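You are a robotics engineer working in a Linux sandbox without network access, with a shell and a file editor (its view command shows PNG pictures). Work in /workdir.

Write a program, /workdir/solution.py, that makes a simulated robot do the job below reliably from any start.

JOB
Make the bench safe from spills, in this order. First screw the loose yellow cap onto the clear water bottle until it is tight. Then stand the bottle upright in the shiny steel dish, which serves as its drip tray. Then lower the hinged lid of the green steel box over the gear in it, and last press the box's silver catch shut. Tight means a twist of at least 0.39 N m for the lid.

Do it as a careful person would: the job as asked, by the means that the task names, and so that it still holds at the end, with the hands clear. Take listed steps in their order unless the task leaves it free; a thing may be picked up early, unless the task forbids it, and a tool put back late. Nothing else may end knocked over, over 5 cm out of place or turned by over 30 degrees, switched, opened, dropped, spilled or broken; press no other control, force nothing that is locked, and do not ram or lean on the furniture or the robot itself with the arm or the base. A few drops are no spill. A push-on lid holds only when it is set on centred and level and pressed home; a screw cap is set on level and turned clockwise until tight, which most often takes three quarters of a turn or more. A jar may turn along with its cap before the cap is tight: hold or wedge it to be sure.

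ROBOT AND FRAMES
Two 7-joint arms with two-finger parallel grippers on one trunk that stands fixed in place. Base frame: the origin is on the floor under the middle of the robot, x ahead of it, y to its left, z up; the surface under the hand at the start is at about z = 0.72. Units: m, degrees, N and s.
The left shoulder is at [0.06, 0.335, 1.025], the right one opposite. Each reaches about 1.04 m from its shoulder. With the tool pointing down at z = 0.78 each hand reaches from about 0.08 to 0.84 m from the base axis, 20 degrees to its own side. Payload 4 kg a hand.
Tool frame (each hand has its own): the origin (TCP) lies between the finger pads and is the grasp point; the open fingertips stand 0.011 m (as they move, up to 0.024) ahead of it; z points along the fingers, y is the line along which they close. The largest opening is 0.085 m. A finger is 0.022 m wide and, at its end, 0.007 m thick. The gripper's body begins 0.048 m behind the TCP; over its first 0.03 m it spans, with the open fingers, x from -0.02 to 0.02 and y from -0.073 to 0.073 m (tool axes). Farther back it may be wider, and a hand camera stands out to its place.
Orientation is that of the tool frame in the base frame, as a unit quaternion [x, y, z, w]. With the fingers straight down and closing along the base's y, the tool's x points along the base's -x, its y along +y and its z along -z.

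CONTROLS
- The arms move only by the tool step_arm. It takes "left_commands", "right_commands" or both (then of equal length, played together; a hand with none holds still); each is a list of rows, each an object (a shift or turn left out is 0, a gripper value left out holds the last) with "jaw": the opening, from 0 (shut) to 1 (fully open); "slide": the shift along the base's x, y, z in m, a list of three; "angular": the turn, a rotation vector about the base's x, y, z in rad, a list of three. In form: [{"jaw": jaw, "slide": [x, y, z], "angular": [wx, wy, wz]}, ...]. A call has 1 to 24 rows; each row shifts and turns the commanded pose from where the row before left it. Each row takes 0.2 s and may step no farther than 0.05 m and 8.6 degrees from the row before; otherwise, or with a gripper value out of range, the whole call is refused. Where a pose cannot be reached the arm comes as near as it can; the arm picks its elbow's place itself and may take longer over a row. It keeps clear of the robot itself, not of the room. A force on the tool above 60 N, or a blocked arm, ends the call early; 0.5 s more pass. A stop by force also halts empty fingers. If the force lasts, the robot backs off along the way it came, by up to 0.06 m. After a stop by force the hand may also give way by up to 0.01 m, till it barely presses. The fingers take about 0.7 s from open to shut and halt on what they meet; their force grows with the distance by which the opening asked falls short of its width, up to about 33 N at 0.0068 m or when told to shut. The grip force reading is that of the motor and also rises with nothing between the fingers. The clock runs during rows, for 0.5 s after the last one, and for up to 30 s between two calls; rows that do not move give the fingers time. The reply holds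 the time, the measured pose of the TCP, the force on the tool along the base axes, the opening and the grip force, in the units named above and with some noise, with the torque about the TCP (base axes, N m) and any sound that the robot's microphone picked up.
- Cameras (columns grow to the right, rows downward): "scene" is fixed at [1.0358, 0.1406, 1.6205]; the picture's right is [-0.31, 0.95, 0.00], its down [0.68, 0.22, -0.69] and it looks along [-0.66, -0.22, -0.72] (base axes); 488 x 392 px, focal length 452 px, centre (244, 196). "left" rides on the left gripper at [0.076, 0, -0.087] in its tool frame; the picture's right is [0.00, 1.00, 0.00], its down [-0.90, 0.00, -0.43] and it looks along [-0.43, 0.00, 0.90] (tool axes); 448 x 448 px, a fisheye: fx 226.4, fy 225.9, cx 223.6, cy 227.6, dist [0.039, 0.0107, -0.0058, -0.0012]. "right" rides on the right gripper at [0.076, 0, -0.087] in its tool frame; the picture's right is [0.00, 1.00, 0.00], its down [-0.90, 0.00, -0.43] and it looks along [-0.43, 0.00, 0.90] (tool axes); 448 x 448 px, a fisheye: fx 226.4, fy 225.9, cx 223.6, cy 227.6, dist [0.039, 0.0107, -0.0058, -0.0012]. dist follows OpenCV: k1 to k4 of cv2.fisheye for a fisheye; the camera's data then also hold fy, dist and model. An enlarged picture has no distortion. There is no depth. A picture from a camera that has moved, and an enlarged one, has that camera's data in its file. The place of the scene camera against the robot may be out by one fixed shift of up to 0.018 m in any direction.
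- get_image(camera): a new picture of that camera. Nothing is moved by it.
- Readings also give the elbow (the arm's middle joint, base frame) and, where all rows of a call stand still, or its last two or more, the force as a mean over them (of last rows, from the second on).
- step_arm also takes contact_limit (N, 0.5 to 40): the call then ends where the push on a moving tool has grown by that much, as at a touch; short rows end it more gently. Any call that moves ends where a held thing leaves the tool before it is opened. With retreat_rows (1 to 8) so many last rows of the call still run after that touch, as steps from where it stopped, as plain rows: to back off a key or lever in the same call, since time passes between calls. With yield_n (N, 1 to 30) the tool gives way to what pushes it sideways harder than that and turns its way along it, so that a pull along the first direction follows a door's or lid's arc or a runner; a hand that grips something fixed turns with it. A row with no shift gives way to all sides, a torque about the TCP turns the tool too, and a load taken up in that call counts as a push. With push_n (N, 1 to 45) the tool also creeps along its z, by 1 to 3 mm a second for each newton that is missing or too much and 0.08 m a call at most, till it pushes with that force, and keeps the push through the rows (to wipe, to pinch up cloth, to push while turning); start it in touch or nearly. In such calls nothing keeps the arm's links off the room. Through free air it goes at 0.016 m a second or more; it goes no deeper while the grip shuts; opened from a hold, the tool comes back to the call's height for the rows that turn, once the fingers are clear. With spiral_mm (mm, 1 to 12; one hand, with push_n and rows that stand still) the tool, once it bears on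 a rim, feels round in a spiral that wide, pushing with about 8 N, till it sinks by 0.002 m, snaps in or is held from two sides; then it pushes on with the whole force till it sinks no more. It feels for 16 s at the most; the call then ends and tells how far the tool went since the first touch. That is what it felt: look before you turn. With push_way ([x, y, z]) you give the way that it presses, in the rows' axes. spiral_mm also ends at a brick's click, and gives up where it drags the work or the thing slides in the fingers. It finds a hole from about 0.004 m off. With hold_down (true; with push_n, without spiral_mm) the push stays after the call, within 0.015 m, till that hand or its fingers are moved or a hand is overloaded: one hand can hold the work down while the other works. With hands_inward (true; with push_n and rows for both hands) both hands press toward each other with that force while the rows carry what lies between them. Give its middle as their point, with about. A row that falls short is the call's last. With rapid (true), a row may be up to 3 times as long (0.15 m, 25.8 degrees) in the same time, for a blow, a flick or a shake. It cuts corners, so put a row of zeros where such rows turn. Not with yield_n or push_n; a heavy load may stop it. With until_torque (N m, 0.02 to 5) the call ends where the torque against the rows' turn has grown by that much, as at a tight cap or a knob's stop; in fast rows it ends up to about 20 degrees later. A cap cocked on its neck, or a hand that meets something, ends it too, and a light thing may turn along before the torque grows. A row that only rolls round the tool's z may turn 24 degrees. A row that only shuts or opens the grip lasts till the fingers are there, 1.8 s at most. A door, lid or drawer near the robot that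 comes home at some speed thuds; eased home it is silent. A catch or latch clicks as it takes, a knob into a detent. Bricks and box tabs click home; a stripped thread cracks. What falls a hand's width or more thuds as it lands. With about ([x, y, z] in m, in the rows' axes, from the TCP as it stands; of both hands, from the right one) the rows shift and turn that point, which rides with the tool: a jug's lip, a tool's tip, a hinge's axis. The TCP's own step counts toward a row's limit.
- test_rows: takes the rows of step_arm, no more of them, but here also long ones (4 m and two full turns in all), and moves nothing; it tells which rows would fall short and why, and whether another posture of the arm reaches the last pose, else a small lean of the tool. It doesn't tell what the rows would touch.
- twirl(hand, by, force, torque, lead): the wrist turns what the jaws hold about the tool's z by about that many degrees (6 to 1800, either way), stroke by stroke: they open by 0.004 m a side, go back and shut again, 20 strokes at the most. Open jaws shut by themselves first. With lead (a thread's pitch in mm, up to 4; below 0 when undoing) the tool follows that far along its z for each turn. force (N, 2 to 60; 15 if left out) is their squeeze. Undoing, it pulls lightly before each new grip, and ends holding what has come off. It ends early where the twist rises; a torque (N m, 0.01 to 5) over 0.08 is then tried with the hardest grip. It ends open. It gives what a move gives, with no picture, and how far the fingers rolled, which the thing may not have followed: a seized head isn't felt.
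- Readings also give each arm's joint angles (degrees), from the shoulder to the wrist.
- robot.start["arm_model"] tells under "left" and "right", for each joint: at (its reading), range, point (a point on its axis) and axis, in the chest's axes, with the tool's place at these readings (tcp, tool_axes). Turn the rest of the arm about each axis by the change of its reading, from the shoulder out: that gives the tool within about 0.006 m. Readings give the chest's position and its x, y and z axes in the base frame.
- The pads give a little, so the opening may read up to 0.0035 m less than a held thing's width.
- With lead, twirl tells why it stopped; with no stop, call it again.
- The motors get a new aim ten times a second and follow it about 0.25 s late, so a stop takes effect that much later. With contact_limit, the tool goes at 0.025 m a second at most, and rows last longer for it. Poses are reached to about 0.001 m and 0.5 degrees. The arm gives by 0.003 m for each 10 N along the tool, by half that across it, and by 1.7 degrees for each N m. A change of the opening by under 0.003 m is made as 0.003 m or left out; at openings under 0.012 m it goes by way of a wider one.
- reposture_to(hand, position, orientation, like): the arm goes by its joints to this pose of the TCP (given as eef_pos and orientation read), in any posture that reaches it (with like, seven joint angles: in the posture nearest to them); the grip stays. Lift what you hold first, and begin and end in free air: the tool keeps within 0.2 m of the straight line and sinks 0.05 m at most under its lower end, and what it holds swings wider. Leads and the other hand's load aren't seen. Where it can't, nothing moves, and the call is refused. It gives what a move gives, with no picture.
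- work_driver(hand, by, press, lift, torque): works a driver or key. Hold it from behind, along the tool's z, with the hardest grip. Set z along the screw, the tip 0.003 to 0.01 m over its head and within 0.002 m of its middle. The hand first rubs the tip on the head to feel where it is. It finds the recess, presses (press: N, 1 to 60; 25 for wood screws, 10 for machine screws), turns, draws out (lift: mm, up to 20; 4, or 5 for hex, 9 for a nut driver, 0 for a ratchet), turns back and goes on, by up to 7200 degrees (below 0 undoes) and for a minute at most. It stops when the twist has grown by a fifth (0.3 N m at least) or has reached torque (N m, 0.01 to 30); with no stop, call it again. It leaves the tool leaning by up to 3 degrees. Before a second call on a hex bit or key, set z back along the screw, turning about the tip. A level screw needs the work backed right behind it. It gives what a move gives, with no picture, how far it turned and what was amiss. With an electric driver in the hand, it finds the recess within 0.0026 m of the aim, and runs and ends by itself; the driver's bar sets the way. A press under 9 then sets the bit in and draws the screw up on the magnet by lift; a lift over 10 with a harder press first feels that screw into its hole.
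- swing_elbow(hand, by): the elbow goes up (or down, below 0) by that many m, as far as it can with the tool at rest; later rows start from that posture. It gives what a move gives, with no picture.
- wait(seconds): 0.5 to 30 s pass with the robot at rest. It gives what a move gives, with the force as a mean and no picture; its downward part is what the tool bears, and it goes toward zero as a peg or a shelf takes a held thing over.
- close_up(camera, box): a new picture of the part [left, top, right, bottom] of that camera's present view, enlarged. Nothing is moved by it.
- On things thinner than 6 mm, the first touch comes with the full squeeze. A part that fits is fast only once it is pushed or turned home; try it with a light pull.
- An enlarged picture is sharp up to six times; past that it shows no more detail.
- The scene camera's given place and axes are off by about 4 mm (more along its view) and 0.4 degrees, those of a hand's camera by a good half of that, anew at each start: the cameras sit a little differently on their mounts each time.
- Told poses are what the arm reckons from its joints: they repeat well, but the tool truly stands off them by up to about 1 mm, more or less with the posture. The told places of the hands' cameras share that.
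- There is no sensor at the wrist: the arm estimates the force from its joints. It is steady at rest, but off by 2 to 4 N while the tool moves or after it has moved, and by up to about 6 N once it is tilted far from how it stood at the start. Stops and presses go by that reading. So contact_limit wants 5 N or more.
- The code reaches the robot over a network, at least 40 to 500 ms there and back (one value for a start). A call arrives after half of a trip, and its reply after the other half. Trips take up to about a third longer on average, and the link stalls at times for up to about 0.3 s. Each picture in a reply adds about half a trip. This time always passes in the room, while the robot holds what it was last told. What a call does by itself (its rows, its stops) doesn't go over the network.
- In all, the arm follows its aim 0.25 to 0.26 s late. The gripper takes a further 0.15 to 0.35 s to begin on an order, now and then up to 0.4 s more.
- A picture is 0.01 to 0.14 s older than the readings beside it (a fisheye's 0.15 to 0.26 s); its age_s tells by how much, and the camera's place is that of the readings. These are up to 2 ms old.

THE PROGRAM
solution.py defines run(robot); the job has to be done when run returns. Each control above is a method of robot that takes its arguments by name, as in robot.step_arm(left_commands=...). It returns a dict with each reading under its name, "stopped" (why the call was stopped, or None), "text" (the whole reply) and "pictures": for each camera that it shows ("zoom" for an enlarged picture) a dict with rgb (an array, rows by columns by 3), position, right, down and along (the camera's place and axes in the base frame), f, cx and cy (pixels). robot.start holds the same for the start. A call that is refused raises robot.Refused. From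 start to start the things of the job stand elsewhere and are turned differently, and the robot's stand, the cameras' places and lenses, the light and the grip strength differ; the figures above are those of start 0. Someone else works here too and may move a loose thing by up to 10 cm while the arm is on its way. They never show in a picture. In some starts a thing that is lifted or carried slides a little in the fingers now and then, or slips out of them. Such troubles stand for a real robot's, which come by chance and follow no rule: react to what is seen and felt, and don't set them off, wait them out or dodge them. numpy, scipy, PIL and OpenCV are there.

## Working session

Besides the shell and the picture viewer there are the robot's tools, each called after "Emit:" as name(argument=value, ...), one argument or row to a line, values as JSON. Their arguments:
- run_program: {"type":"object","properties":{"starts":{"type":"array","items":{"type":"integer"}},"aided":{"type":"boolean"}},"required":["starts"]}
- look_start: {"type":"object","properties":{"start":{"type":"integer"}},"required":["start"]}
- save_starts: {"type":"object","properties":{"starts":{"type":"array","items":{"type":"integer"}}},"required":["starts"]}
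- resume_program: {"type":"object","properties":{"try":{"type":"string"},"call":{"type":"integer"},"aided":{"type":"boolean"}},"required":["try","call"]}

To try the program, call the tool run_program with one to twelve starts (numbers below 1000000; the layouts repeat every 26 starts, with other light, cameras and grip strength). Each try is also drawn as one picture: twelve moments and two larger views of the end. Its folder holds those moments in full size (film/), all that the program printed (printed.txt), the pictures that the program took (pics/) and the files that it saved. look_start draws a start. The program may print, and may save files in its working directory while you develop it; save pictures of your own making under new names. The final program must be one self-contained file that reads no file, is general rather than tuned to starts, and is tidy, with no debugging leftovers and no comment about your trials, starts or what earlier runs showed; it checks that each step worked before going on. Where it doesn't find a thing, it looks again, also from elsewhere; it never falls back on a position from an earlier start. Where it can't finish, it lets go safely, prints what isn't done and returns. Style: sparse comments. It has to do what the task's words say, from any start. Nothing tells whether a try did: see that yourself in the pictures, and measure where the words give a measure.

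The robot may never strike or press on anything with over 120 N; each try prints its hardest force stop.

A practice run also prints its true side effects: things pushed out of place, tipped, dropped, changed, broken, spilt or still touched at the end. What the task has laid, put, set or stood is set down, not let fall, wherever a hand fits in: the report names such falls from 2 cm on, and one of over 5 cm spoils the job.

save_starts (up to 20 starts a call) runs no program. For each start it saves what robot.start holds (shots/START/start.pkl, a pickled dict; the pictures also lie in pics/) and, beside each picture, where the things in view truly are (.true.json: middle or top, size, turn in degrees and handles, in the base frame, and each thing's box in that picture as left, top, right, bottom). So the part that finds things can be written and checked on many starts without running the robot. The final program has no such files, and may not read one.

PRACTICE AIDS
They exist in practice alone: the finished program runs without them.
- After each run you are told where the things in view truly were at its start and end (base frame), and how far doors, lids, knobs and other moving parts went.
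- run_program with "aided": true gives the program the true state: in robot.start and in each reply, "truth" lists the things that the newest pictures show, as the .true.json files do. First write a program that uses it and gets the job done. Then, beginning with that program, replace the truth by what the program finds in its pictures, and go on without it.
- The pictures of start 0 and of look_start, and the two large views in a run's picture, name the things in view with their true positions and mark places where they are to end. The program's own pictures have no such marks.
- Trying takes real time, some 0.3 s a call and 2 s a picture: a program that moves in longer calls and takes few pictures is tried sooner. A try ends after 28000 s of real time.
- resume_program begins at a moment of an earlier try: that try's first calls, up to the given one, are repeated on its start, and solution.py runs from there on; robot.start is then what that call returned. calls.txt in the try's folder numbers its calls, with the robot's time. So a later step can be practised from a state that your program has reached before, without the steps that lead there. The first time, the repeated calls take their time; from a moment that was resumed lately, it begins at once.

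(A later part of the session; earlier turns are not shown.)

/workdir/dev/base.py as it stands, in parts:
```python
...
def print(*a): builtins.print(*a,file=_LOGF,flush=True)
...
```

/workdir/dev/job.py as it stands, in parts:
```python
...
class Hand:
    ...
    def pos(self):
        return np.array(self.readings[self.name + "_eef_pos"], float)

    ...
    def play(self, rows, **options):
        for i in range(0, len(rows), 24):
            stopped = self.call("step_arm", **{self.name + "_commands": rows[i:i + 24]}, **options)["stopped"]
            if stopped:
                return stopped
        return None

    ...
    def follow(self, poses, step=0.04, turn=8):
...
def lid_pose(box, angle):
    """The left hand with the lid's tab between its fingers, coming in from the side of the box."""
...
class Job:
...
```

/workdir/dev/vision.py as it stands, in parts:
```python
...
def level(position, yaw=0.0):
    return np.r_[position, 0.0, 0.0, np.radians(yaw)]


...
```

```bash
cd /workdir && for r in 039_start103 039_start151 030_start136 028_start114 039_start150; do echo $r; grep "lower_lid step\|view_box/measure_box" runs/$r/dev.txt | sed 's/step_arm //; s/lower_lid left//' | cut -c1-150 | sed -n 3,14p; done
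```

```text
039_start103
FIT view_box/measure_box 113 olive [0.5719 0.1995 0.79  ] d [9.9 3.5 0. ] rot [0.  0.  0.3] q 0.74
CALL 226  t 332.1 [0.6156, 0.2956, 1.0257] w 0.0432 F [0.4, -0.4, 1.1] j [14, 36, 31, 64, -28, 85, -78] 
CALL 228  t 338.1 [0.618, 0.289, 0.9807] w 0.0432 F [0.6, 0.8, 1.4] j [15, 37, 30, 71, -28, 78, -76] 
CALL 229  t 340.1 [0.6191, 0.2868, 0.9696] w 0.0432 F [0.6, 1.0, 2.7] j [15, 38, 30, 72, -29, 76, -76] 
CALL 230  t 341.5 [0.6191, 0.2869, 0.9695] w 0.0223 F [0.6, 1.1, 2.7] j [15, 38, 30, 72, -29, 76, -76] 
CALL 231  t 347.2 [0.4345, 0.2842, 0.9056] w 0.0223 F [0.2, -1.4, 1.9] j [-22, 33, 10, 118, -57, 69, 23] 
CALL 232  t 349.2 [0.4048, 0.2824, 0.8582] w 0.0223 F [-0.9, -0.2, 0.9] j [-29, 41, 7, 124, -60, 65, 56] 
CALL 233  t 352.6 [0.3937, 0.2832, 0.8176] w 0.0223 F [0.4, 0.0, -0.3] j [-33, 48, 3, 125, -62, 60, 78] 
CALL 234  t 358.1 [0.3911, 0.2819, 0.8015] w 0.0223 F [0.4, -0.3, -0.3] j [-34, 51, 2, 125, -63, 58, 87] EXTRA ['heard: thud']
CALL 235  t 359.5 [0.3912, 0.282, 0.8015] w 0.0432 F [0.4, -0.3, -0.4] j [-34, 50, 2, 125, -63, 58, 87] 
CALL 236  t 360.9 [0.3619, 0.2814, 0.8015] w 0.0432 F [-0.8, -0.5, 0.2] j [-37, 50, 2, 129, -63, 57, 92] 
FIT view_box/measure_box 116 olive [0.5715 0.2011 0.79  ] d [ 1.5 -0.9  0. ] rot [0. 0. 0.] q 0.67
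039_start151
FIT view_box/measure_box 75 olive [0.5225 0.249  0.79  ] d [6.5 3.  0. ] rot [0.  0.  0.1] q 0.89
CALL 144  t 199.0 [0.5674, 0.3458, 1.0262] w 0.0432 F [-0.5, -0.8, -0.4] j [6, 29, 24, 75, -21, 80, -74] 
CALL 146  t 204.5 [0.5663, 0.3362, 0.9778] w 0.0432 F [-0.4, -0.2, -0.5] j [7, 30, 23, 82, -22, 72, -73] 
CALL 147  t 206.4 [0.5666, 0.3336, 0.9661] w 0.0432 F [1.3, 1.6, -0.9] j [8, 30, 23, 84, -22, 69, -73] 
CALL 148  t 207.6 [0.5667, 0.3337, 0.9661] w 0.0224 F [1.3, 1.5, -1.0] j [8, 30, 23, 84, -22, 69, -73] 
CALL 149  t 213.0 [0.3917, 0.334, 0.9131] w 0.0224 F [0.1, 1.2, -2.8] j [-33, 31, 8, 119, -48, 71, 22] 
CALL 150  t 214.9 [0.3564, 0.3327, 0.859] w 0.0224 F [0.8, 1.3, -2.5] j [-42, 41, 4, 125, -50, 65, 58] 
CALL 151  t 218.1 [0.3438, 0.3327, 0.8169] w 0.0224 F [1.3, 2.0, -4.1] j [-47, 48, 0, 126, -50, 59, 79] 
CALL 152  t 223.5 [0.3426, 0.3321, 0.8019] w 0.0224 F [0.5, 0.6, -2.3] j [-48, 50, -2, 125, -50, 56, 86] EXTRA ['heard: thud']
CALL 153  t 224.7 [0.3425, 0.3322, 0.8019] w 0.0432 F [0.6, 0.5, -2.2] j [-48, 50, -2, 125, -50, 56, 86] 
CALL 154  t 225.8 [0.3122, 0.3314, 0.8019] w 0.0432 F [2.0, 0.8, -1.9] j [-51, 50, -1, 129, -49, 55, 90] 
FIT view_box/measure_box 78 olive [0.521  0.2484 0.79  ] d [ 3.  -3.6  0. ] rot [ 0.   0.  -0.3] q 0.89
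030_start136
FIT view_box/measure_box 82 olive [0.6235 0.2492 0.79  ] d [ 3.5 -4.8  0. ] rot [ 0.   0.  -0.1] q 0.84
CALL 158  t 251.4 [0.6682, 0.3438, 1.0263] w 0.0433 F [0.9, -0.7, -1.1] j [4, 45, 29, 47, -30, 93, -76] 
CALL 160  t 258.2 [0.6703, 0.3381, 0.9785] w 0.0433 F [1.0, -0.9, 0.9] j [7, 45, 30, 55, -31, 85, -74] 
CALL 161  t 260.2 [0.6707, 0.3365, 0.9662] w 0.0433 F [-0.7, -0.1, 1.8] j [7, 46, 30, 56, -31, 84, -74] 
CALL 162  t 261.8 [0.6707, 0.3364, 0.967] w 0.0226 F [0.8, 0.6, 0.4] j [7, 46, 30, 57, -31, 84, -74] 
CALL 163  t 267.3 [0.4874, 0.3344, 0.9054] w 0.0226 F [1.1, -0.5, -0.8] j [-26, 39, 8, 104, -52, 74, 16] 
CALL 164  t 269.3 [0.4576, 0.3341, 0.8579] w 0.0226 F [2.1, -0.6, 0.2] j [-33, 45, 4, 109, -54, 70, 46] 
CALL 165  t 272.7 [0.4456, 0.3334, 0.8182] w 0.0229 F [-1.8, 0.3, -1.1] j [-37, 50, 0, 111, -54, 65, 66] 
CALL 166  t 278.3 [0.4442, 0.3332, 0.8009] w 0.0226 F [0.5, -1.5, 0.7] j [-38, 53, -2, 111, -54, 63, 74] EXTRA ['heard: thud']
CALL 167  t 279.8 [0.4442, 0.3333, 0.8002] w 0.0433 F [0.8, -2.2, -0.8] j [-38, 53, -2, 111, -54, 63, 74] 
CALL 168  t 281.2 [0.4137, 0.3333, 0.8004] w 0.0433 F [1.5, -1.1, -0.2] j [-41, 52, -2, 115, -53, 61, 78] 
FIT view_box/measure_box 85 olive [0.6233 0.2492 0.79  ] d [ 3.3 -2.8  0. ] rot [ 0.   0.  -0.2] q 0.89
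028_start114
FIT view_box/measure_box 79 olive [0.6232 0.2508 0.79  ] d [ 5.2 -3.2  0. ] rot [0.  0.  0.2] q 0.84
CALL 150  t 189.4 [0.6679, 0.3466, 1.0265] w 0.0431 F [0.0, -0.7, -0.5] j [5, 45, 32, 48, -32, 94, -75] 
CALL 152  t 195.1 [0.6672, 0.3395, 0.9792] w 0.0431 F [-1.5, 1.6, 0.7] j [7, 45, 32, 56, -32, 86, -73] 
CALL 153  t 197.1 [0.6681, 0.3379, 0.9678] w 0.0431 F [0.9, -1.3, -3.3] j [8, 46, 32, 57, -32, 84, -73] 
CALL 154  t 198.3 [0.6679, 0.3376, 0.9671] w 0.0224 F [0.9, -1.5, -3.7] j [8, 46, 31, 57, -32, 84, -73] 
CALL 155  t 203.8 [0.4926, 0.3362, 0.9126] w 0.0224 F [0.6, -0.6, -0.1] j [-24, 38, 12, 103, -53, 76, 12] 
CALL 156  t 205.8 [0.4563, 0.3346, 0.8583] w 0.0224 F [-1.7, -1.5, -0.5] j [-31, 45, 7, 110, -55, 72, 48] 
CALL 157  t 209.1 [0.4453, 0.3348, 0.8175] w 0.0228 F [-0.4, 1.1, 0.5] j [-35, 50, 3, 111, -55, 66, 68] 
CALL 158  t 214.5 [0.4434, 0.3337, 0.8012] w 0.0224 F [-0.8, -1.2, 2.3] j [-36, 53, 2, 111, -55, 65, 75] EXTRA ['heard: thud']
CALL 159  t 215.8 [0.4432, 0.3337, 0.8011] w 0.0431 F [0.2, -2.1, 2.5] j [-36, 53, 1, 111, -56, 64, 76] 
CALL 160  t 217.0 [0.4131, 0.3334, 0.8012] w 0.0431 F [2.1, -0.9, -0.8] j [-38, 52, 2, 116, -55, 63, 80] 
FIT view_box/measure_box 82 olive [0.623 0.251 0.79 ] d [-3. -1.  0.] rot [0.  0.  0.3] q 0.76
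039_start150
FIT view_box/measure_box 79 olive [0.5717 0.2491 0.79  ] d [-2.3  3.1  0. ] rot [0.  0.  0.1] q 0.84
CALL 152  t 211.2 [0.6156, 0.3453, 1.027] w 0.0429 F [-0.5, 0.2, 0.6] j [2, 35, 19, 63, -21, 85, -77] 
CALL 154  t 217.0 [0.6184, 0.3388, 0.9805] w 0.0429 F [-1.8, 0.5, 0.7] j [3, 37, 19, 69, -22, 77, -76] 
CALL 155  t 219.1 [0.6187, 0.3362, 0.9677] w 0.0429 F [-1.6, -1.1, 2.1] j [4, 37, 19, 70, -21, 76, -76] 
CALL 156  t 220.3 [0.6187, 0.3362, 0.9677] w 0.0221 F [-1.5, -1.0, 2.8] j [4, 37, 19, 70, -22, 75, -76] 
CALL 157  t 225.8 [0.4351, 0.3337, 0.906] w 0.0221 F [-1.6, 1.2, -0.7] j [-36, 35, 0, 113, -48, 69, 19] 
CALL 158  t 227.7 [0.4051, 0.3323, 0.8584] w 0.0221 F [-1.9, 3.2, -0.1] j [-43, 43, -4, 117, -49, 64, 48] 
CALL 159  t 230.9 [0.3945, 0.333, 0.8176] w 0.0221 F [-1.3, 2.8, -0.5] j [-47, 49, -8, 119, -49, 57, 68] 
CALL 160  t 236.4 [0.3916, 0.3323, 0.8017] w 0.0221 F [-0.9, 1.4, 0.1] j [-48, 52, -10, 118, -48, 55, 76] 
CALL 161  t 237.8 [0.3916, 0.3324, 0.8016] w 0.0429 F [-0.9, 1.4, 0.1] j [-48, 52, -10, 118, -48, 55, 76] 
CALL 162  t 239.1 [0.3615, 0.3324, 0.8016] w 0.0429 F [0.2, 1.7, -2.1] j [-51, 51, -9, 123, -47, 53, 80] 
FIT view_box/measure_box 82 olive [0.5712 0.2487 0.79  ] d [ 3.2 -3.3  0. ] rot [0.  0.  0.1] q 0.78
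```

```bash
cd /workdir && cat > dev/probe1.py <<'EOF'


def run(robot):
    job = Job(robot); left = job.left
    job.box = level([0.5225, 0.249, 0.79], 0.1)
    def show(tag):
        T = {t["name"]: t for t in robot.get_image(camera="left")["truth"]}
        print(tag, left.pos.round(4), T["battery box lid"].get("now"), [l for l in left.readings["text"].split("\n") if "heard" in l])
    show("start")
    for a in np.arange(3.5, -1.2, -0.5):
        left.follow([lid_pose(job.box, b) for b in np.linspace(a + 0.4, a, 3)], step=0.01)
        show(round(a, 1))
EOF
cat dev/vision.py dev/job.py dev/probe1.py > solution.py
```

```text
(no output)
```

Emit:
resume_program(
  try="039_start151",
  call=151,
  aided=true,
)

```text
start 151: the program ran to its end; ended at 231 s after 21 calls; force stops 0; side effects: none; picture: runs/040_start151/film.png
truly, at the start (base frame, m): water bottle middle [0.686, -0.154, 0.826], turned -11.0 degrees; steel parts dish middle [0.477, -0.236, 0.741], turned -67.0 degrees; battery box lid middle [0.546, 0.251, 0.87], turned to 105.0 degrees (shut 0.0, open 105.0); battery box catch middle [0.353, 0.246, 0.799], turned to 90.0 degrees (shut 0.0, open 90.0); dual charger current roller middle [0.452, 0.262, 0.754], turned to -0.0 degrees (shut 0.0, open 360.0); green steel battery box middle [0.434, 0.25, 0.757], turned -90.0 degrees; kitchen scale middle [0.38, -0.6, 0.729], turned -90.0 degrees; power bank middle [0.442, 0.19, 0.731], turned -90.0 degrees; black dual charger middle [0.438, 0.3, 0.739], turned -90.0 degrees; pliers middle [0.567, -0.632, 0.728], turned -85.0 degrees; kitchen scale tare button middle [0.294, -0.655, 0.739], slid to -0.0 (shut 0.0, open 0.002); blue flight battery middle [0.601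, 0.228, 0.733], turned 3.0 degrees; green flight battery middle [0.601, 0.162, 0.733], turned -2.0 degrees; cross screwdriver middle [0.655, -0.58, 0.735], turned -92.0 degrees
truly, at the end (base frame, m): water bottle middle [0.476, -0.233, 0.84], turned 28.0 degrees; steel parts dish middle [0.477, -0.236, 0.741], turned -67.0 degrees; battery box lid middle [0.439, 0.251, 0.792], turned to -0.0 degrees (shut 0.0, open 105.0); battery box catch middle [0.353, 0.246, 0.799], turned to 90.0 degrees (shut 0.0, open 90.0); green steel battery box middle [0.435, 0.25, 0.757], turned -90.0 degrees; lid middle [0.476, -0.233, 0.944], turned 23.0 degrees; sponge middle [0.585, 0.35, 0.736]; mug middle [0.585, 0.46, 0.767], turned 30.0 degrees; blue flight battery middle [0.601, 0.228, 0.733], turned 3.0 degrees; green flight battery middle [0.601, 0.162, 0.733], turned -2.0 degrees; orange flight battery middle [0.601, 0.098, 0.733], turned 1.0 degrees; blue battery lead middle [0.673, 0.238, 0.728]; green battery lead middle [0.674, 0.166, 0.728]; hex key middle [0.6, -0.48, 0.722], turned 0.0 degrees; purple flight battery middle [0.601, 0.032, 0.733], turned -4.0 degrees; power supply lead middle [0.731, 0.448, 0.724]
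truly, parts that move: battery box lid turns from 0 (shut) to 105 (open) degrees: 105 at the start, 0 to 105 on the way, -0 at the end; battery box catch turns from 0 (shut) to 90 (open) degrees: 90 at the start, 90 to 90 on the way, 90 at the end; dual charger current roller turns from 0 (shut) to 360 (open) degrees: -0 at the start, -0 to -0 on the way, -0 at the end; kitchen scale tare button slides from 0 (shut) to 2 (open) mm: -0 at the start, -0 to -0 on the way, -0 at the end; power station switch turns from -18 (shut) to 18 (open) degrees: -18 at the start, -18 to -18 on the way, -18 at the end
start [0.3438 0.3328 0.8172] 4.2 []
3.5 [0.3441 0.3322 0.815 ] 3.7 []
3.0 [0.3439 0.3327 0.8129] 3.1 []
2.5 [0.3432 0.3328 0.8125] 2.9 []
2.0 [0.3433 0.3321 0.81  ] 2.1 []
1.5 [0.343  0.3323 0.8082] 1.5 []
1.0 [0.3429 0.3327 0.8076] 1.3 []
0.5 [0.3435 0.3326 0.8057] 0.6 ['heard: thud']
0.0 [0.3426 0.3327 0.8038] 0.0 []
-0.5 [0.3429 0.3323 0.8027] -0.0 []
-1.0 [0.3423 0.3324 0.8001] -0.0 []
```

```bash
cd /workdir && cat build.sh && ls dev runs | head -100 && wc -l dev/vision.py dev/job.py
```

```text
#!/bin/sh
cd /workdir
if [ "$1" = final ]; then cat dev/vision.py dev/job.py > solution.py; else cat dev/vision.py dev/job.py dev/logger.py > solution.py; fi
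python3 -m py_compile solution.py && wc -l solution.py
dev:
base.py
dsc.py
e1.py
e10.py
e11.py
e12.py
e13.py
e14.py
e2.py
e3.py
e4.py
e5.py
e6.py
e7.py
e8.py
e9.py
ed.py
job.py
job_v23.py
job_v26.py
job_v29.py
kin.py
lg.py
lidgeo.py
logger.py
m1.py
m2.py
marg.py
moved.py
o.png
p1.py
probe1.py
sl.py
st.py
sum.py
t1.py
t10.py
t11.py
t12.py
t13.py
t134.py
t2.py
t3.py
t4.py
t5.py
t6.py
t7.py
t8.py
t9.py
tv.py
util.py
v.py
vision.py
vision_v29.py

runs:
003_start0
004_start0
005_start0
006_start0
007_start0
008_start0
009_start0
010_start0
011_start0
012_start0
013_start0
014_start1
014_start8
015_start1
015_start8
016_start1
016_start2
017_start10
017_start2
017_start3
017_start4
017_start5
017_start6
017_start7
017_start9
018_start11
018_start12
019_start12
019_start13
019_start14
020_start15
020_start16
020_start17
020_start18
020_start19
020_start20
021_start17
022_start17
023_start21
023_start22
023_start23
023_start24
023_start25
  354 dev/vision.py
  832 dev/job.py
 1186 total
```

```bash
cd /workdir && cat dev/vision.py
```

```text
"""Cap the water bottle, stand it in the steel dish, then shut and latch the green box."""
import cv2
import numpy as np
from scipy.optimize import least_squares
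from scipy.spatial.transform import Rotation as Rot

TABLE = 0.72
UP = np.array([0.0, 0.0, 1.0])

# Sizes of the things; heights are above their own foot.
CAP_R, CAP_H = 0.016, 0.013
CAP_PROFILE = [(0.0159, -0.0065), (0.0155, 0.0038), (0.0145, 0.006)]
RING_R, RING_H, RING_Z = 0.0157, 0.005, 0.1995
BOTTLE_R, LABEL_Z = 0.032, (0.0645, 0.1125)
GRIP_Z = 0.115
CAP_TIGHT, CAP_SEATED, CAP_ON_RIM = 0.0105, 0.0135, 0.020   # the cap's middle above the neck ring
DISH_R, DISH_H, DISH_FLOOR = 0.074, 0.042, 0.014
# The box's frame lies in the middle of its hinge, with x pointing to the back.
BOX_H, BOX_DEPTH, BOX_HALF = 0.070, 0.161, 0.117
LID_OPEN, TAB_REACH, TAB_END = 105.0, 0.175, 0.084
CATCH_X = -0.169

EDGE_CONTRAST = 0.3
GRID_STEP = 0.002
GRID = np.stack(np.meshgrid(np.arange(0.24, 1.0, GRID_STEP), np.arange(-0.64, 0.5, GRID_STEP),
                            indexing="ij"), -1)


def unit(v):
    return v / (np.linalg.norm(v, axis=-1, keepdims=True) + 1e-12)


def at_height(p, z):
    return np.array([p[0], p[1], z])


def about_z(degrees):
    return Rot.from_euler("z", degrees, degrees=True)


def placed(pose, points):
    """Points of a thing in the base frame; a pose is a position followed by a rotation vector."""
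    return pose[:3] + Rot.from_rotvec(pose[3:]).apply(points)


def level(position, yaw=0.0):
    return np.r_[position, 0.0, 0.0, np.radians(yaw)]


# ---------------------------------------------------------------- pictures

def project(pic, points):
    d = np.asarray(points, float) - pic["position"]
    x, y, z = d @ pic["right"], d @ pic["down"], d @ pic["along"]
    if pic.get("model") == "fisheye":
        r = np.hypot(x, y) + 1e-12
        t = np.minimum(np.arctan2(r, z), 1.5)
        scale = t * np.polyval([*pic["dist"][::-1], 1.0], t * t) / r
    else:
        scale = 1.0 / np.maximum(z, 1e-3)
    return np.stack([pic["cx"] + pic["f"] * x * scale, pic["cy"] + pic.get("fy", pic["f"]) * y * scale], -1)


def on_plane(pic, point, z):
    """Where the line of sight through a point meets the height z."""
    sight = point - pic["position"]
    return pic["position"] + sight * (z - pic["position"][2]) / sight[2]


def inside(pic, uv, margin=2):
    h, w = pic["rgb"].shape[:2]
    ok = (uv[..., 0] > margin) & (uv[..., 0] < w - margin) & (uv[..., 1] > margin) & (uv[..., 1] < h - margin)
    if pic.get("model") == "fisheye":
        ok &= np.hypot(uv[..., 0] - pic["cx"], uv[..., 1] - pic["cy"]) < 1.12 * pic["f"] - margin
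    return ok


def sample(image, uv):
    uv = uv.astype(np.float32)
    return cv2.remap(image, uv[..., 0], uv[..., 1], cv2.INTER_LINEAR, borderMode=cv2.BORDER_REPLICATE)


def channels(pic):
    return cv2.split(cv2.GaussianBlur(pic["rgb"].astype(np.float32), (0, 0), 0.6))


def yellow(pic):
    r, g, b = channels(pic)
    return np.clip((np.minimum(r, 1.3 * g) - b - 2 * np.maximum(g - r, 0)) / (r + 30) / 0.55, 0, 1.2)


def label(pic):
    """Green, filled in from the first to the last of it in each column."""
    r, g, b = channels(pic)
    green = np.clip(cv2.blur((g - np.maximum(r, 0.3 * r + 0.7 * b)) / (g + 30), (7, 1)) / 0.1 - 0.3, 0, 1)
    return np.minimum(np.maximum.accumulate(green), np.maximum.accumulate(green[::-1])[::-1])


def olive(pic):
    r, g, b = channels(pic)
    tint = np.clip((g - b - 2 * np.maximum(r - g, 0) - np.maximum(g - 1.5 * r, 0)) / (g + 12) / 0.25, 0, 1)
    return tint * np.clip((230 - g) / 50, 0, 1)


def not_olive(pic):
    return 1 - olive(pic)


def warmth(pic):
    r, g, b = channels(pic)
    return (r - b) / (r + b + 30)


def brightness(pic):
    return np.log(sum(channels(pic)) / 3 + 20)


# ---------------------------------------------------------------- searching the bench

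def top_view(pic, image, z):
    """The image laid onto the plane at height z, and where it has data."""
    uv = project(pic, np.dstack([GRID, np.full(GRID.shape[:2], z)]))
    return sample(image, uv), inside(pic, uv)


def band_mean(image, inner, outer, bearing=0.0, spread=np.pi):
    n = int(outer / GRID_STEP) + 1
    i, j = np.mgrid[-n:n + 1, -n:n + 1] * GRID_STEP
    r = np.hypot(i, j)
    sector = np.cos(np.arctan2(j, i) - bearing) >= np.cos(spread)
    kernel = ((r >= inner) & (r <= outer) & sector).astype(np.float32)
    return cv2.filter2D(image.astype(np.float32), -1, kernel / kernel.sum())


def cap_score(pic, z):
    y, seen = top_view(pic, np.minimum(yellow(pic), 1), z)
    y *= seen
    sectors = np.sort([band_mean(y, 0.004, 0.015, k * np.pi / 4, np.pi / 8) for k in range(8)], 0)
    return (sectors[:3].mean(0) - 1.5 * band_mean(y, 0.027, 0.035)).clip(0)


def ring_score(pic):
    y, seen = top_view(pic, np.sqrt(np.clip(yellow(pic) - 0.1, 0, 0.6)), TABLE + RING_Z)
    y *= seen
    sectors = np.sort([band_mean(y, 0.011, 0.017, k * np.pi / 4, np.pi / 8) for k in range(8)], 0)
    return (sectors[1:4].mean(0) - 0.4 * band_mean(y, 0, 0.005) - 0.7 * band_mean(y, 0.025, 0.031)).clip(0)


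def dish_score(pic):
    """A round rim of the right size about a floor that is neither bluer nor much darker than the mat."""
    image, seen = top_view(pic, brightness(pic), TABLE + DISH_H)
    gx, gy = np.gradient(cv2.GaussianBlur(image, (0, 0), 1.0))
    weight = seen / (gx * gx + gy * gy + 0.04 ** 2)
    n = int(DISH_R / GRID_STEP) + 4
    i, j = np.mgrid[-n:n + 1, -n:n + 1]
    band = np.abs(np.hypot(i, j) * GRID_STEP - DISH_R) < 0.004
    angle = 2 * np.arctan2(j, i)
    rim = sum(cv2.filter2D((part * weight).astype(np.float32), -1, (wave * band / band.sum()).astype(np.float32))
              for part, wave in ((gx * gx - gy * gy, np.cos(angle)), (2 * gx * gy, np.sin(angle))))
    tint, _ = top_view(pic, np.clip(warmth(pic), -0.15, 0.1), TABLE + DISH_H * 0.7)
    warmer, lighter = (band_mean(v, 0, 0.06) - band_mean(v, 0.085, 0.1) for v in (tint, image))
    return rim.clip(0) * np.clip(1 + warmer / 0.025, 0, 1) * np.clip(2 + lighter / 0.2, 0, 1)


def bare_mat(pic):
    """Where the bench shows nothing but its grey mat."""
    smooth = cv2.GaussianBlur(pic["rgb"].astype(np.float32), (0, 0), 2)
    colour, seen = top_view(pic, np.log(smooth + 15), TABLE)
    off = colour - np.median(colour[seen], 0)
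    return seen & (np.ptp(off, axis=-1) < 0.12) & (np.abs(off.mean(-1)) < 0.5)


def peaks(score, z, least, near=None, within=0.14, count=3):
    """The best places of a score over the bench."""
    score = score.copy()
    if near is not None:
        score[np.linalg.norm(GRID - near[:2], axis=-1) > within] = 0
    found = []
    while len(found) < count and score.max() > least:
        xy = GRID[np.unravel_index(score.argmax(), score.shape)]
        found.append(at_height(xy, z))
        score[np.linalg.norm(GRID - xy, axis=-1) < 0.03] = 0
    return found


# ---------------------------------------------------------------- outlines
# An outline gives, for an eye in the thing's own frame, edge points with their directions along and outward.

def circle(radius, z, angles, axial):
    radial = np.c_[np.cos(angles), np.sin(angles), 0 * angles]
    return np.stack([radius * radial + z * UP, np.cross(UP, radial), radial + axial * UP], 1)


def line(a, b, outward, count=14):
    a, b = np.array(a, float), np.array(b, float)
    return np.array([[a + s * (b - a), unit(b - a), outward] for s in np.linspace(0.05, 0.95, count)])


def round_thing(profile, sector=(0, 180)):
    """The silhouette of a turned shape, given by (radius, height) from the bottom up; sector counts from the eye."""
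    profile = np.array(profile)
    walls = np.r_[[[0, -1]], unit(np.diff(profile, axis=0)[:, ::-1] * [1, -1]), [[0, 1]]]
    off = np.radians(np.arange(sector[0] + 2.5, sector[1], 5))
    off = np.r_[-off, off]

    def outline(eye):
        bearing, away = np.arctan2(eye[1], eye[0]), np.hypot(eye[0], eye[1])
        parts = []
        for (r, z), below, above in zip(profile, walls, walls[1:]):
            if z > profile[0, 1] or eye[2] > z:
                sight = np.c_[away * np.cos(off) - r, np.full(len(off), eye[2] - z)]
                radial, axial = below + above
                parts.append(circle(r, z, bearing + off[(sight @ below > 0) != (sight @ above > 0)], axial / radial))
        if away > 2 * abs(eye[2]):
            (r, low), (_, high) = profile[0], profile[-1]
            for a in bearing + np.arccos(min(1.0, r / away)) * np.array([-1, 1]):
                out = np.array([np.cos(a), np.sin(a), 0])
                parts.append(line(r * out + low * UP, r * out + high * UP, out, 5))
        return np.concatenate(parts)
    return outline


cap_outline = round_thing(CAP_PROFILE)
cap_top_outline = round_thing(CAP_PROFILE, sector=(85, 180))
capped_outline = round_thing([(RING_R, -CAP_TIGHT - RING_H / 2), *CAP_PROFILE[1:]])
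ring_outline = round_thing([(RING_R, -RING_H / 2), (RING_R, RING_H / 2)], sector=(0, 105))


def label_outline(eye):
    """The label's green borders, about the place where the bottle is gripped."""
    angles = np.arctan2(eye[1], eye[0]) + np.radians(np.arange(-60, 61, 4))
    parts = [circle(BOTTLE_R, z - GRIP_Z, angles, 0) for z in LABEL_Z]
    parts[0][:, 2], parts[1][:, 2] = -UP, UP
    return np.concatenate(parts)


def box_outline(lid_angle):
    def outline(eye):
        t = np.radians(lid_angle)
        e = np.array([-np.cos(t), 0, np.sin(t)])
        side, back = np.array([0.0, 1, 0]), np.array([1.0, 0, 0])
        shut = lid_angle < 1
        top = 0.003 * UP if shut else 0 * UP
        front = -BOX_DEPTH * back + (top if eye[0] > -BOX_DEPTH else -BOX_H * UP)
        parts = [line(front - BOX_HALF * side, front + BOX_HALF * side, -back, 24)]
        for s in (-1, 1):
            edge = s * BOX_HALF * side + (top if s * eye[1] < BOX_HALF else -BOX_H * UP)
            parts.append(line(edge, edge - BOX_DEPTH * back, s * side))
            if not shut:
                parts.append(line(s * BOX_HALF * side, s * BOX_HALF * side + BOX_DEPTH * e, s * side))
        if shut:
            parts.append(line(top - 0.002 * back - BOX_HALF * side, top - 0.002 * back + BOX_HALF * side, back))
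        else:
            parts.append(line(0.1625 * e - BOX_HALF * side, 0.1625 * e + 0.035 * side, e, 20))
        return np.concatenate(parts)
    return outline


def tongue_outline(eye):
    """The part of the shut catch that lies over the lid, about the catch's pivot."""
    sides = [line((0.0095, w, 0), (0.0175, w, 0), (0, np.sign(w), 0), 10) for w in (-0.005, 0.005)]
    return np.concatenate([*sides, line((0.021, -0.002, 0), (0.021, 0.002, 0), (1, 0, 0), 4)])


def edge_normals(pic, outline, pose):
    turn = Rot.from_rotvec(pose[3:])
    edges = outline(turn.inv().apply(pic["position"] - pose[:3]))
    points = placed(pose, edges[:, 0])
    uv = project(pic, points)
    along = unit(project(pic, points + 1e-4 * turn.apply(edges[:, 1])) - uv)
    normal = along[:, ::-1] * [1, -1]
    normal *= np.sign(np.sum(normal * (project(pic, points + 1e-4 * turn.apply(edges[:, 2])) - uv), 1))[:, None]
    nudged = project(pic, points + 1e-4 * unit(np.cross(points - pic["position"], turn.apply(edges[:, 1]))))
    scale = np.abs(np.sum((nudged - uv) * normal, 1)) / 1e-4
    keep = inside(pic, uv, 5)
    return edges[keep, 0], uv[keep], along[keep], normal[keep], scale[keep], len(edges)


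def fit(pics, feature, outline, start, sigma, reaches):
    """Pulls an outline onto the edges in the pictures; gives the pose and the share of it that was found.

    sigma tells how far the pose may be off in the thing's own axes, reaches how far to search in each round."""
    images = [feature(pic) for pic in pics]
    sigma = np.array(sigma, float)
    free = np.flatnonzero(sigma)
    steps = np.linspace(-1.25, 1.25, 51)
    x, share = np.zeros(len(free)), 0.0

    def pose_of(x):
        change = np.zeros(6)
        change[free] = x * sigma[free]
        return np.r_[placed(start, change[:3]), (Rot.from_rotvec(start[3:]) * Rot.from_rotvec(change[3:])).as_rotvec()]

    for reach in reaches:
        found, total = [], 0
        for pic, image in zip(pics, images):
            points, uv, along, normal, scale, count = edge_normals(pic, outline, pose_of(x))
            total += count
            if len(points) == 0:
                continue
            span = np.maximum(reach * scale, 3.0)[:, None]
            track = uv[:, None] + (span * steps)[..., None] * normal[:, None]
            profile = np.mean([sample(image, track + k * 0.2 * span[..., None] * along[:, None])
                               for k in (-1, -0.5, 0, 0.5, 1)], 0)
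            drop = profile[:, :-10] - profile[:, 10:]
            slope = sum(profile[:, 5 - k:46 - k] - profile[:, 5 + k:46 + k] for k in range(1, 6))
            best = (slope * (1 - 0.3 * steps[5:-5] ** 2)).argmax(1)
            weight = np.clip(drop[np.arange(len(best)), best] / EDGE_CONTRAST - 0.5, 0, 1)
            target = uv + span * steps[5 + best][:, None] * normal
            found.append((pic, points, normal / (0.15 * span), target, weight))
        if not found:
            return pose_of(x), 0.0
        weights = np.concatenate([f[4] for f in found])

        def misses(x):
            return np.concatenate([np.sum((project(pic, placed(pose_of(x), points)) - target) * normal, 1)
                                   for pic, points, normal, target, _ in found])

        def residuals(x):
            r = misses(x)
            return np.r_[0.4 * weights * np.sign(r) * np.sqrt(np.log1p(r * r)), x]

        x = least_squares(residuals, x, max_nfev=30).x
        share = np.sum((weights > 0.4) & (np.abs(misses(x)) < 2)) / total
    return pose_of(x), share


def looks_hollow(pic, cap):
    """Whether a cap that lies flat is dark inside its rim all round, as it is with the open side up."""
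    angles = np.radians(np.arange(0, 360, 10))
    rings = np.array([circle(r, CAP_H / 2, angles, 0)[:, 0] for r in np.arange(0.004, 0.0161, 0.0005)])
    shade = sample(channels(pic)[0], project(pic, cap + rings))
    return np.mean(shade[:-8].min(0) < 0.72 * shade[-8:].max(0)) > 0.7


def search_box(pics, lid_angle):
    """A rough pose of the box: where its outline has olive inside and none outside."""
    images = [cv2.GaussianBlur(olive(pic), (0, 0), 1.5) for pic in pics]
    mass = sum(band_mean(np.multiply(*top_view(pic, image, TABLE + BOX_H)), 0, 0.13)
               for pic, image in zip(pics, images))
    middle = GRID[np.unravel_index(mass.argmax(), mass.shape)]
    shifts = np.mgrid[-0.14:0.141:0.01, -0.12:0.121:0.01, 0:1].reshape(3, -1).T
    best = (-np.inf, None)
    for yaw in range(-45, 46, 5):
        guess = level(at_height(middle, TABLE + BOX_H), yaw)
        score = 0
        for pic, image in zip(pics, images):
            edges = box_outline(lid_angle)(about_z(-yaw).apply(pic["position"] - guess[:3]))
            for way in (-1, 1):
                uv = project(pic, placed(guess, edges[:, 0] + way * 0.01 * edges[:, 2]) + shifts[:, None])
                score = score - way * (sample(image, uv) * inside(pic, uv)).mean(1)
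        if score.max() > best[0]:
            best = (score.max(), level(guess[:3] + shifts[score.argmax()], yaw))
    return best[1]
```

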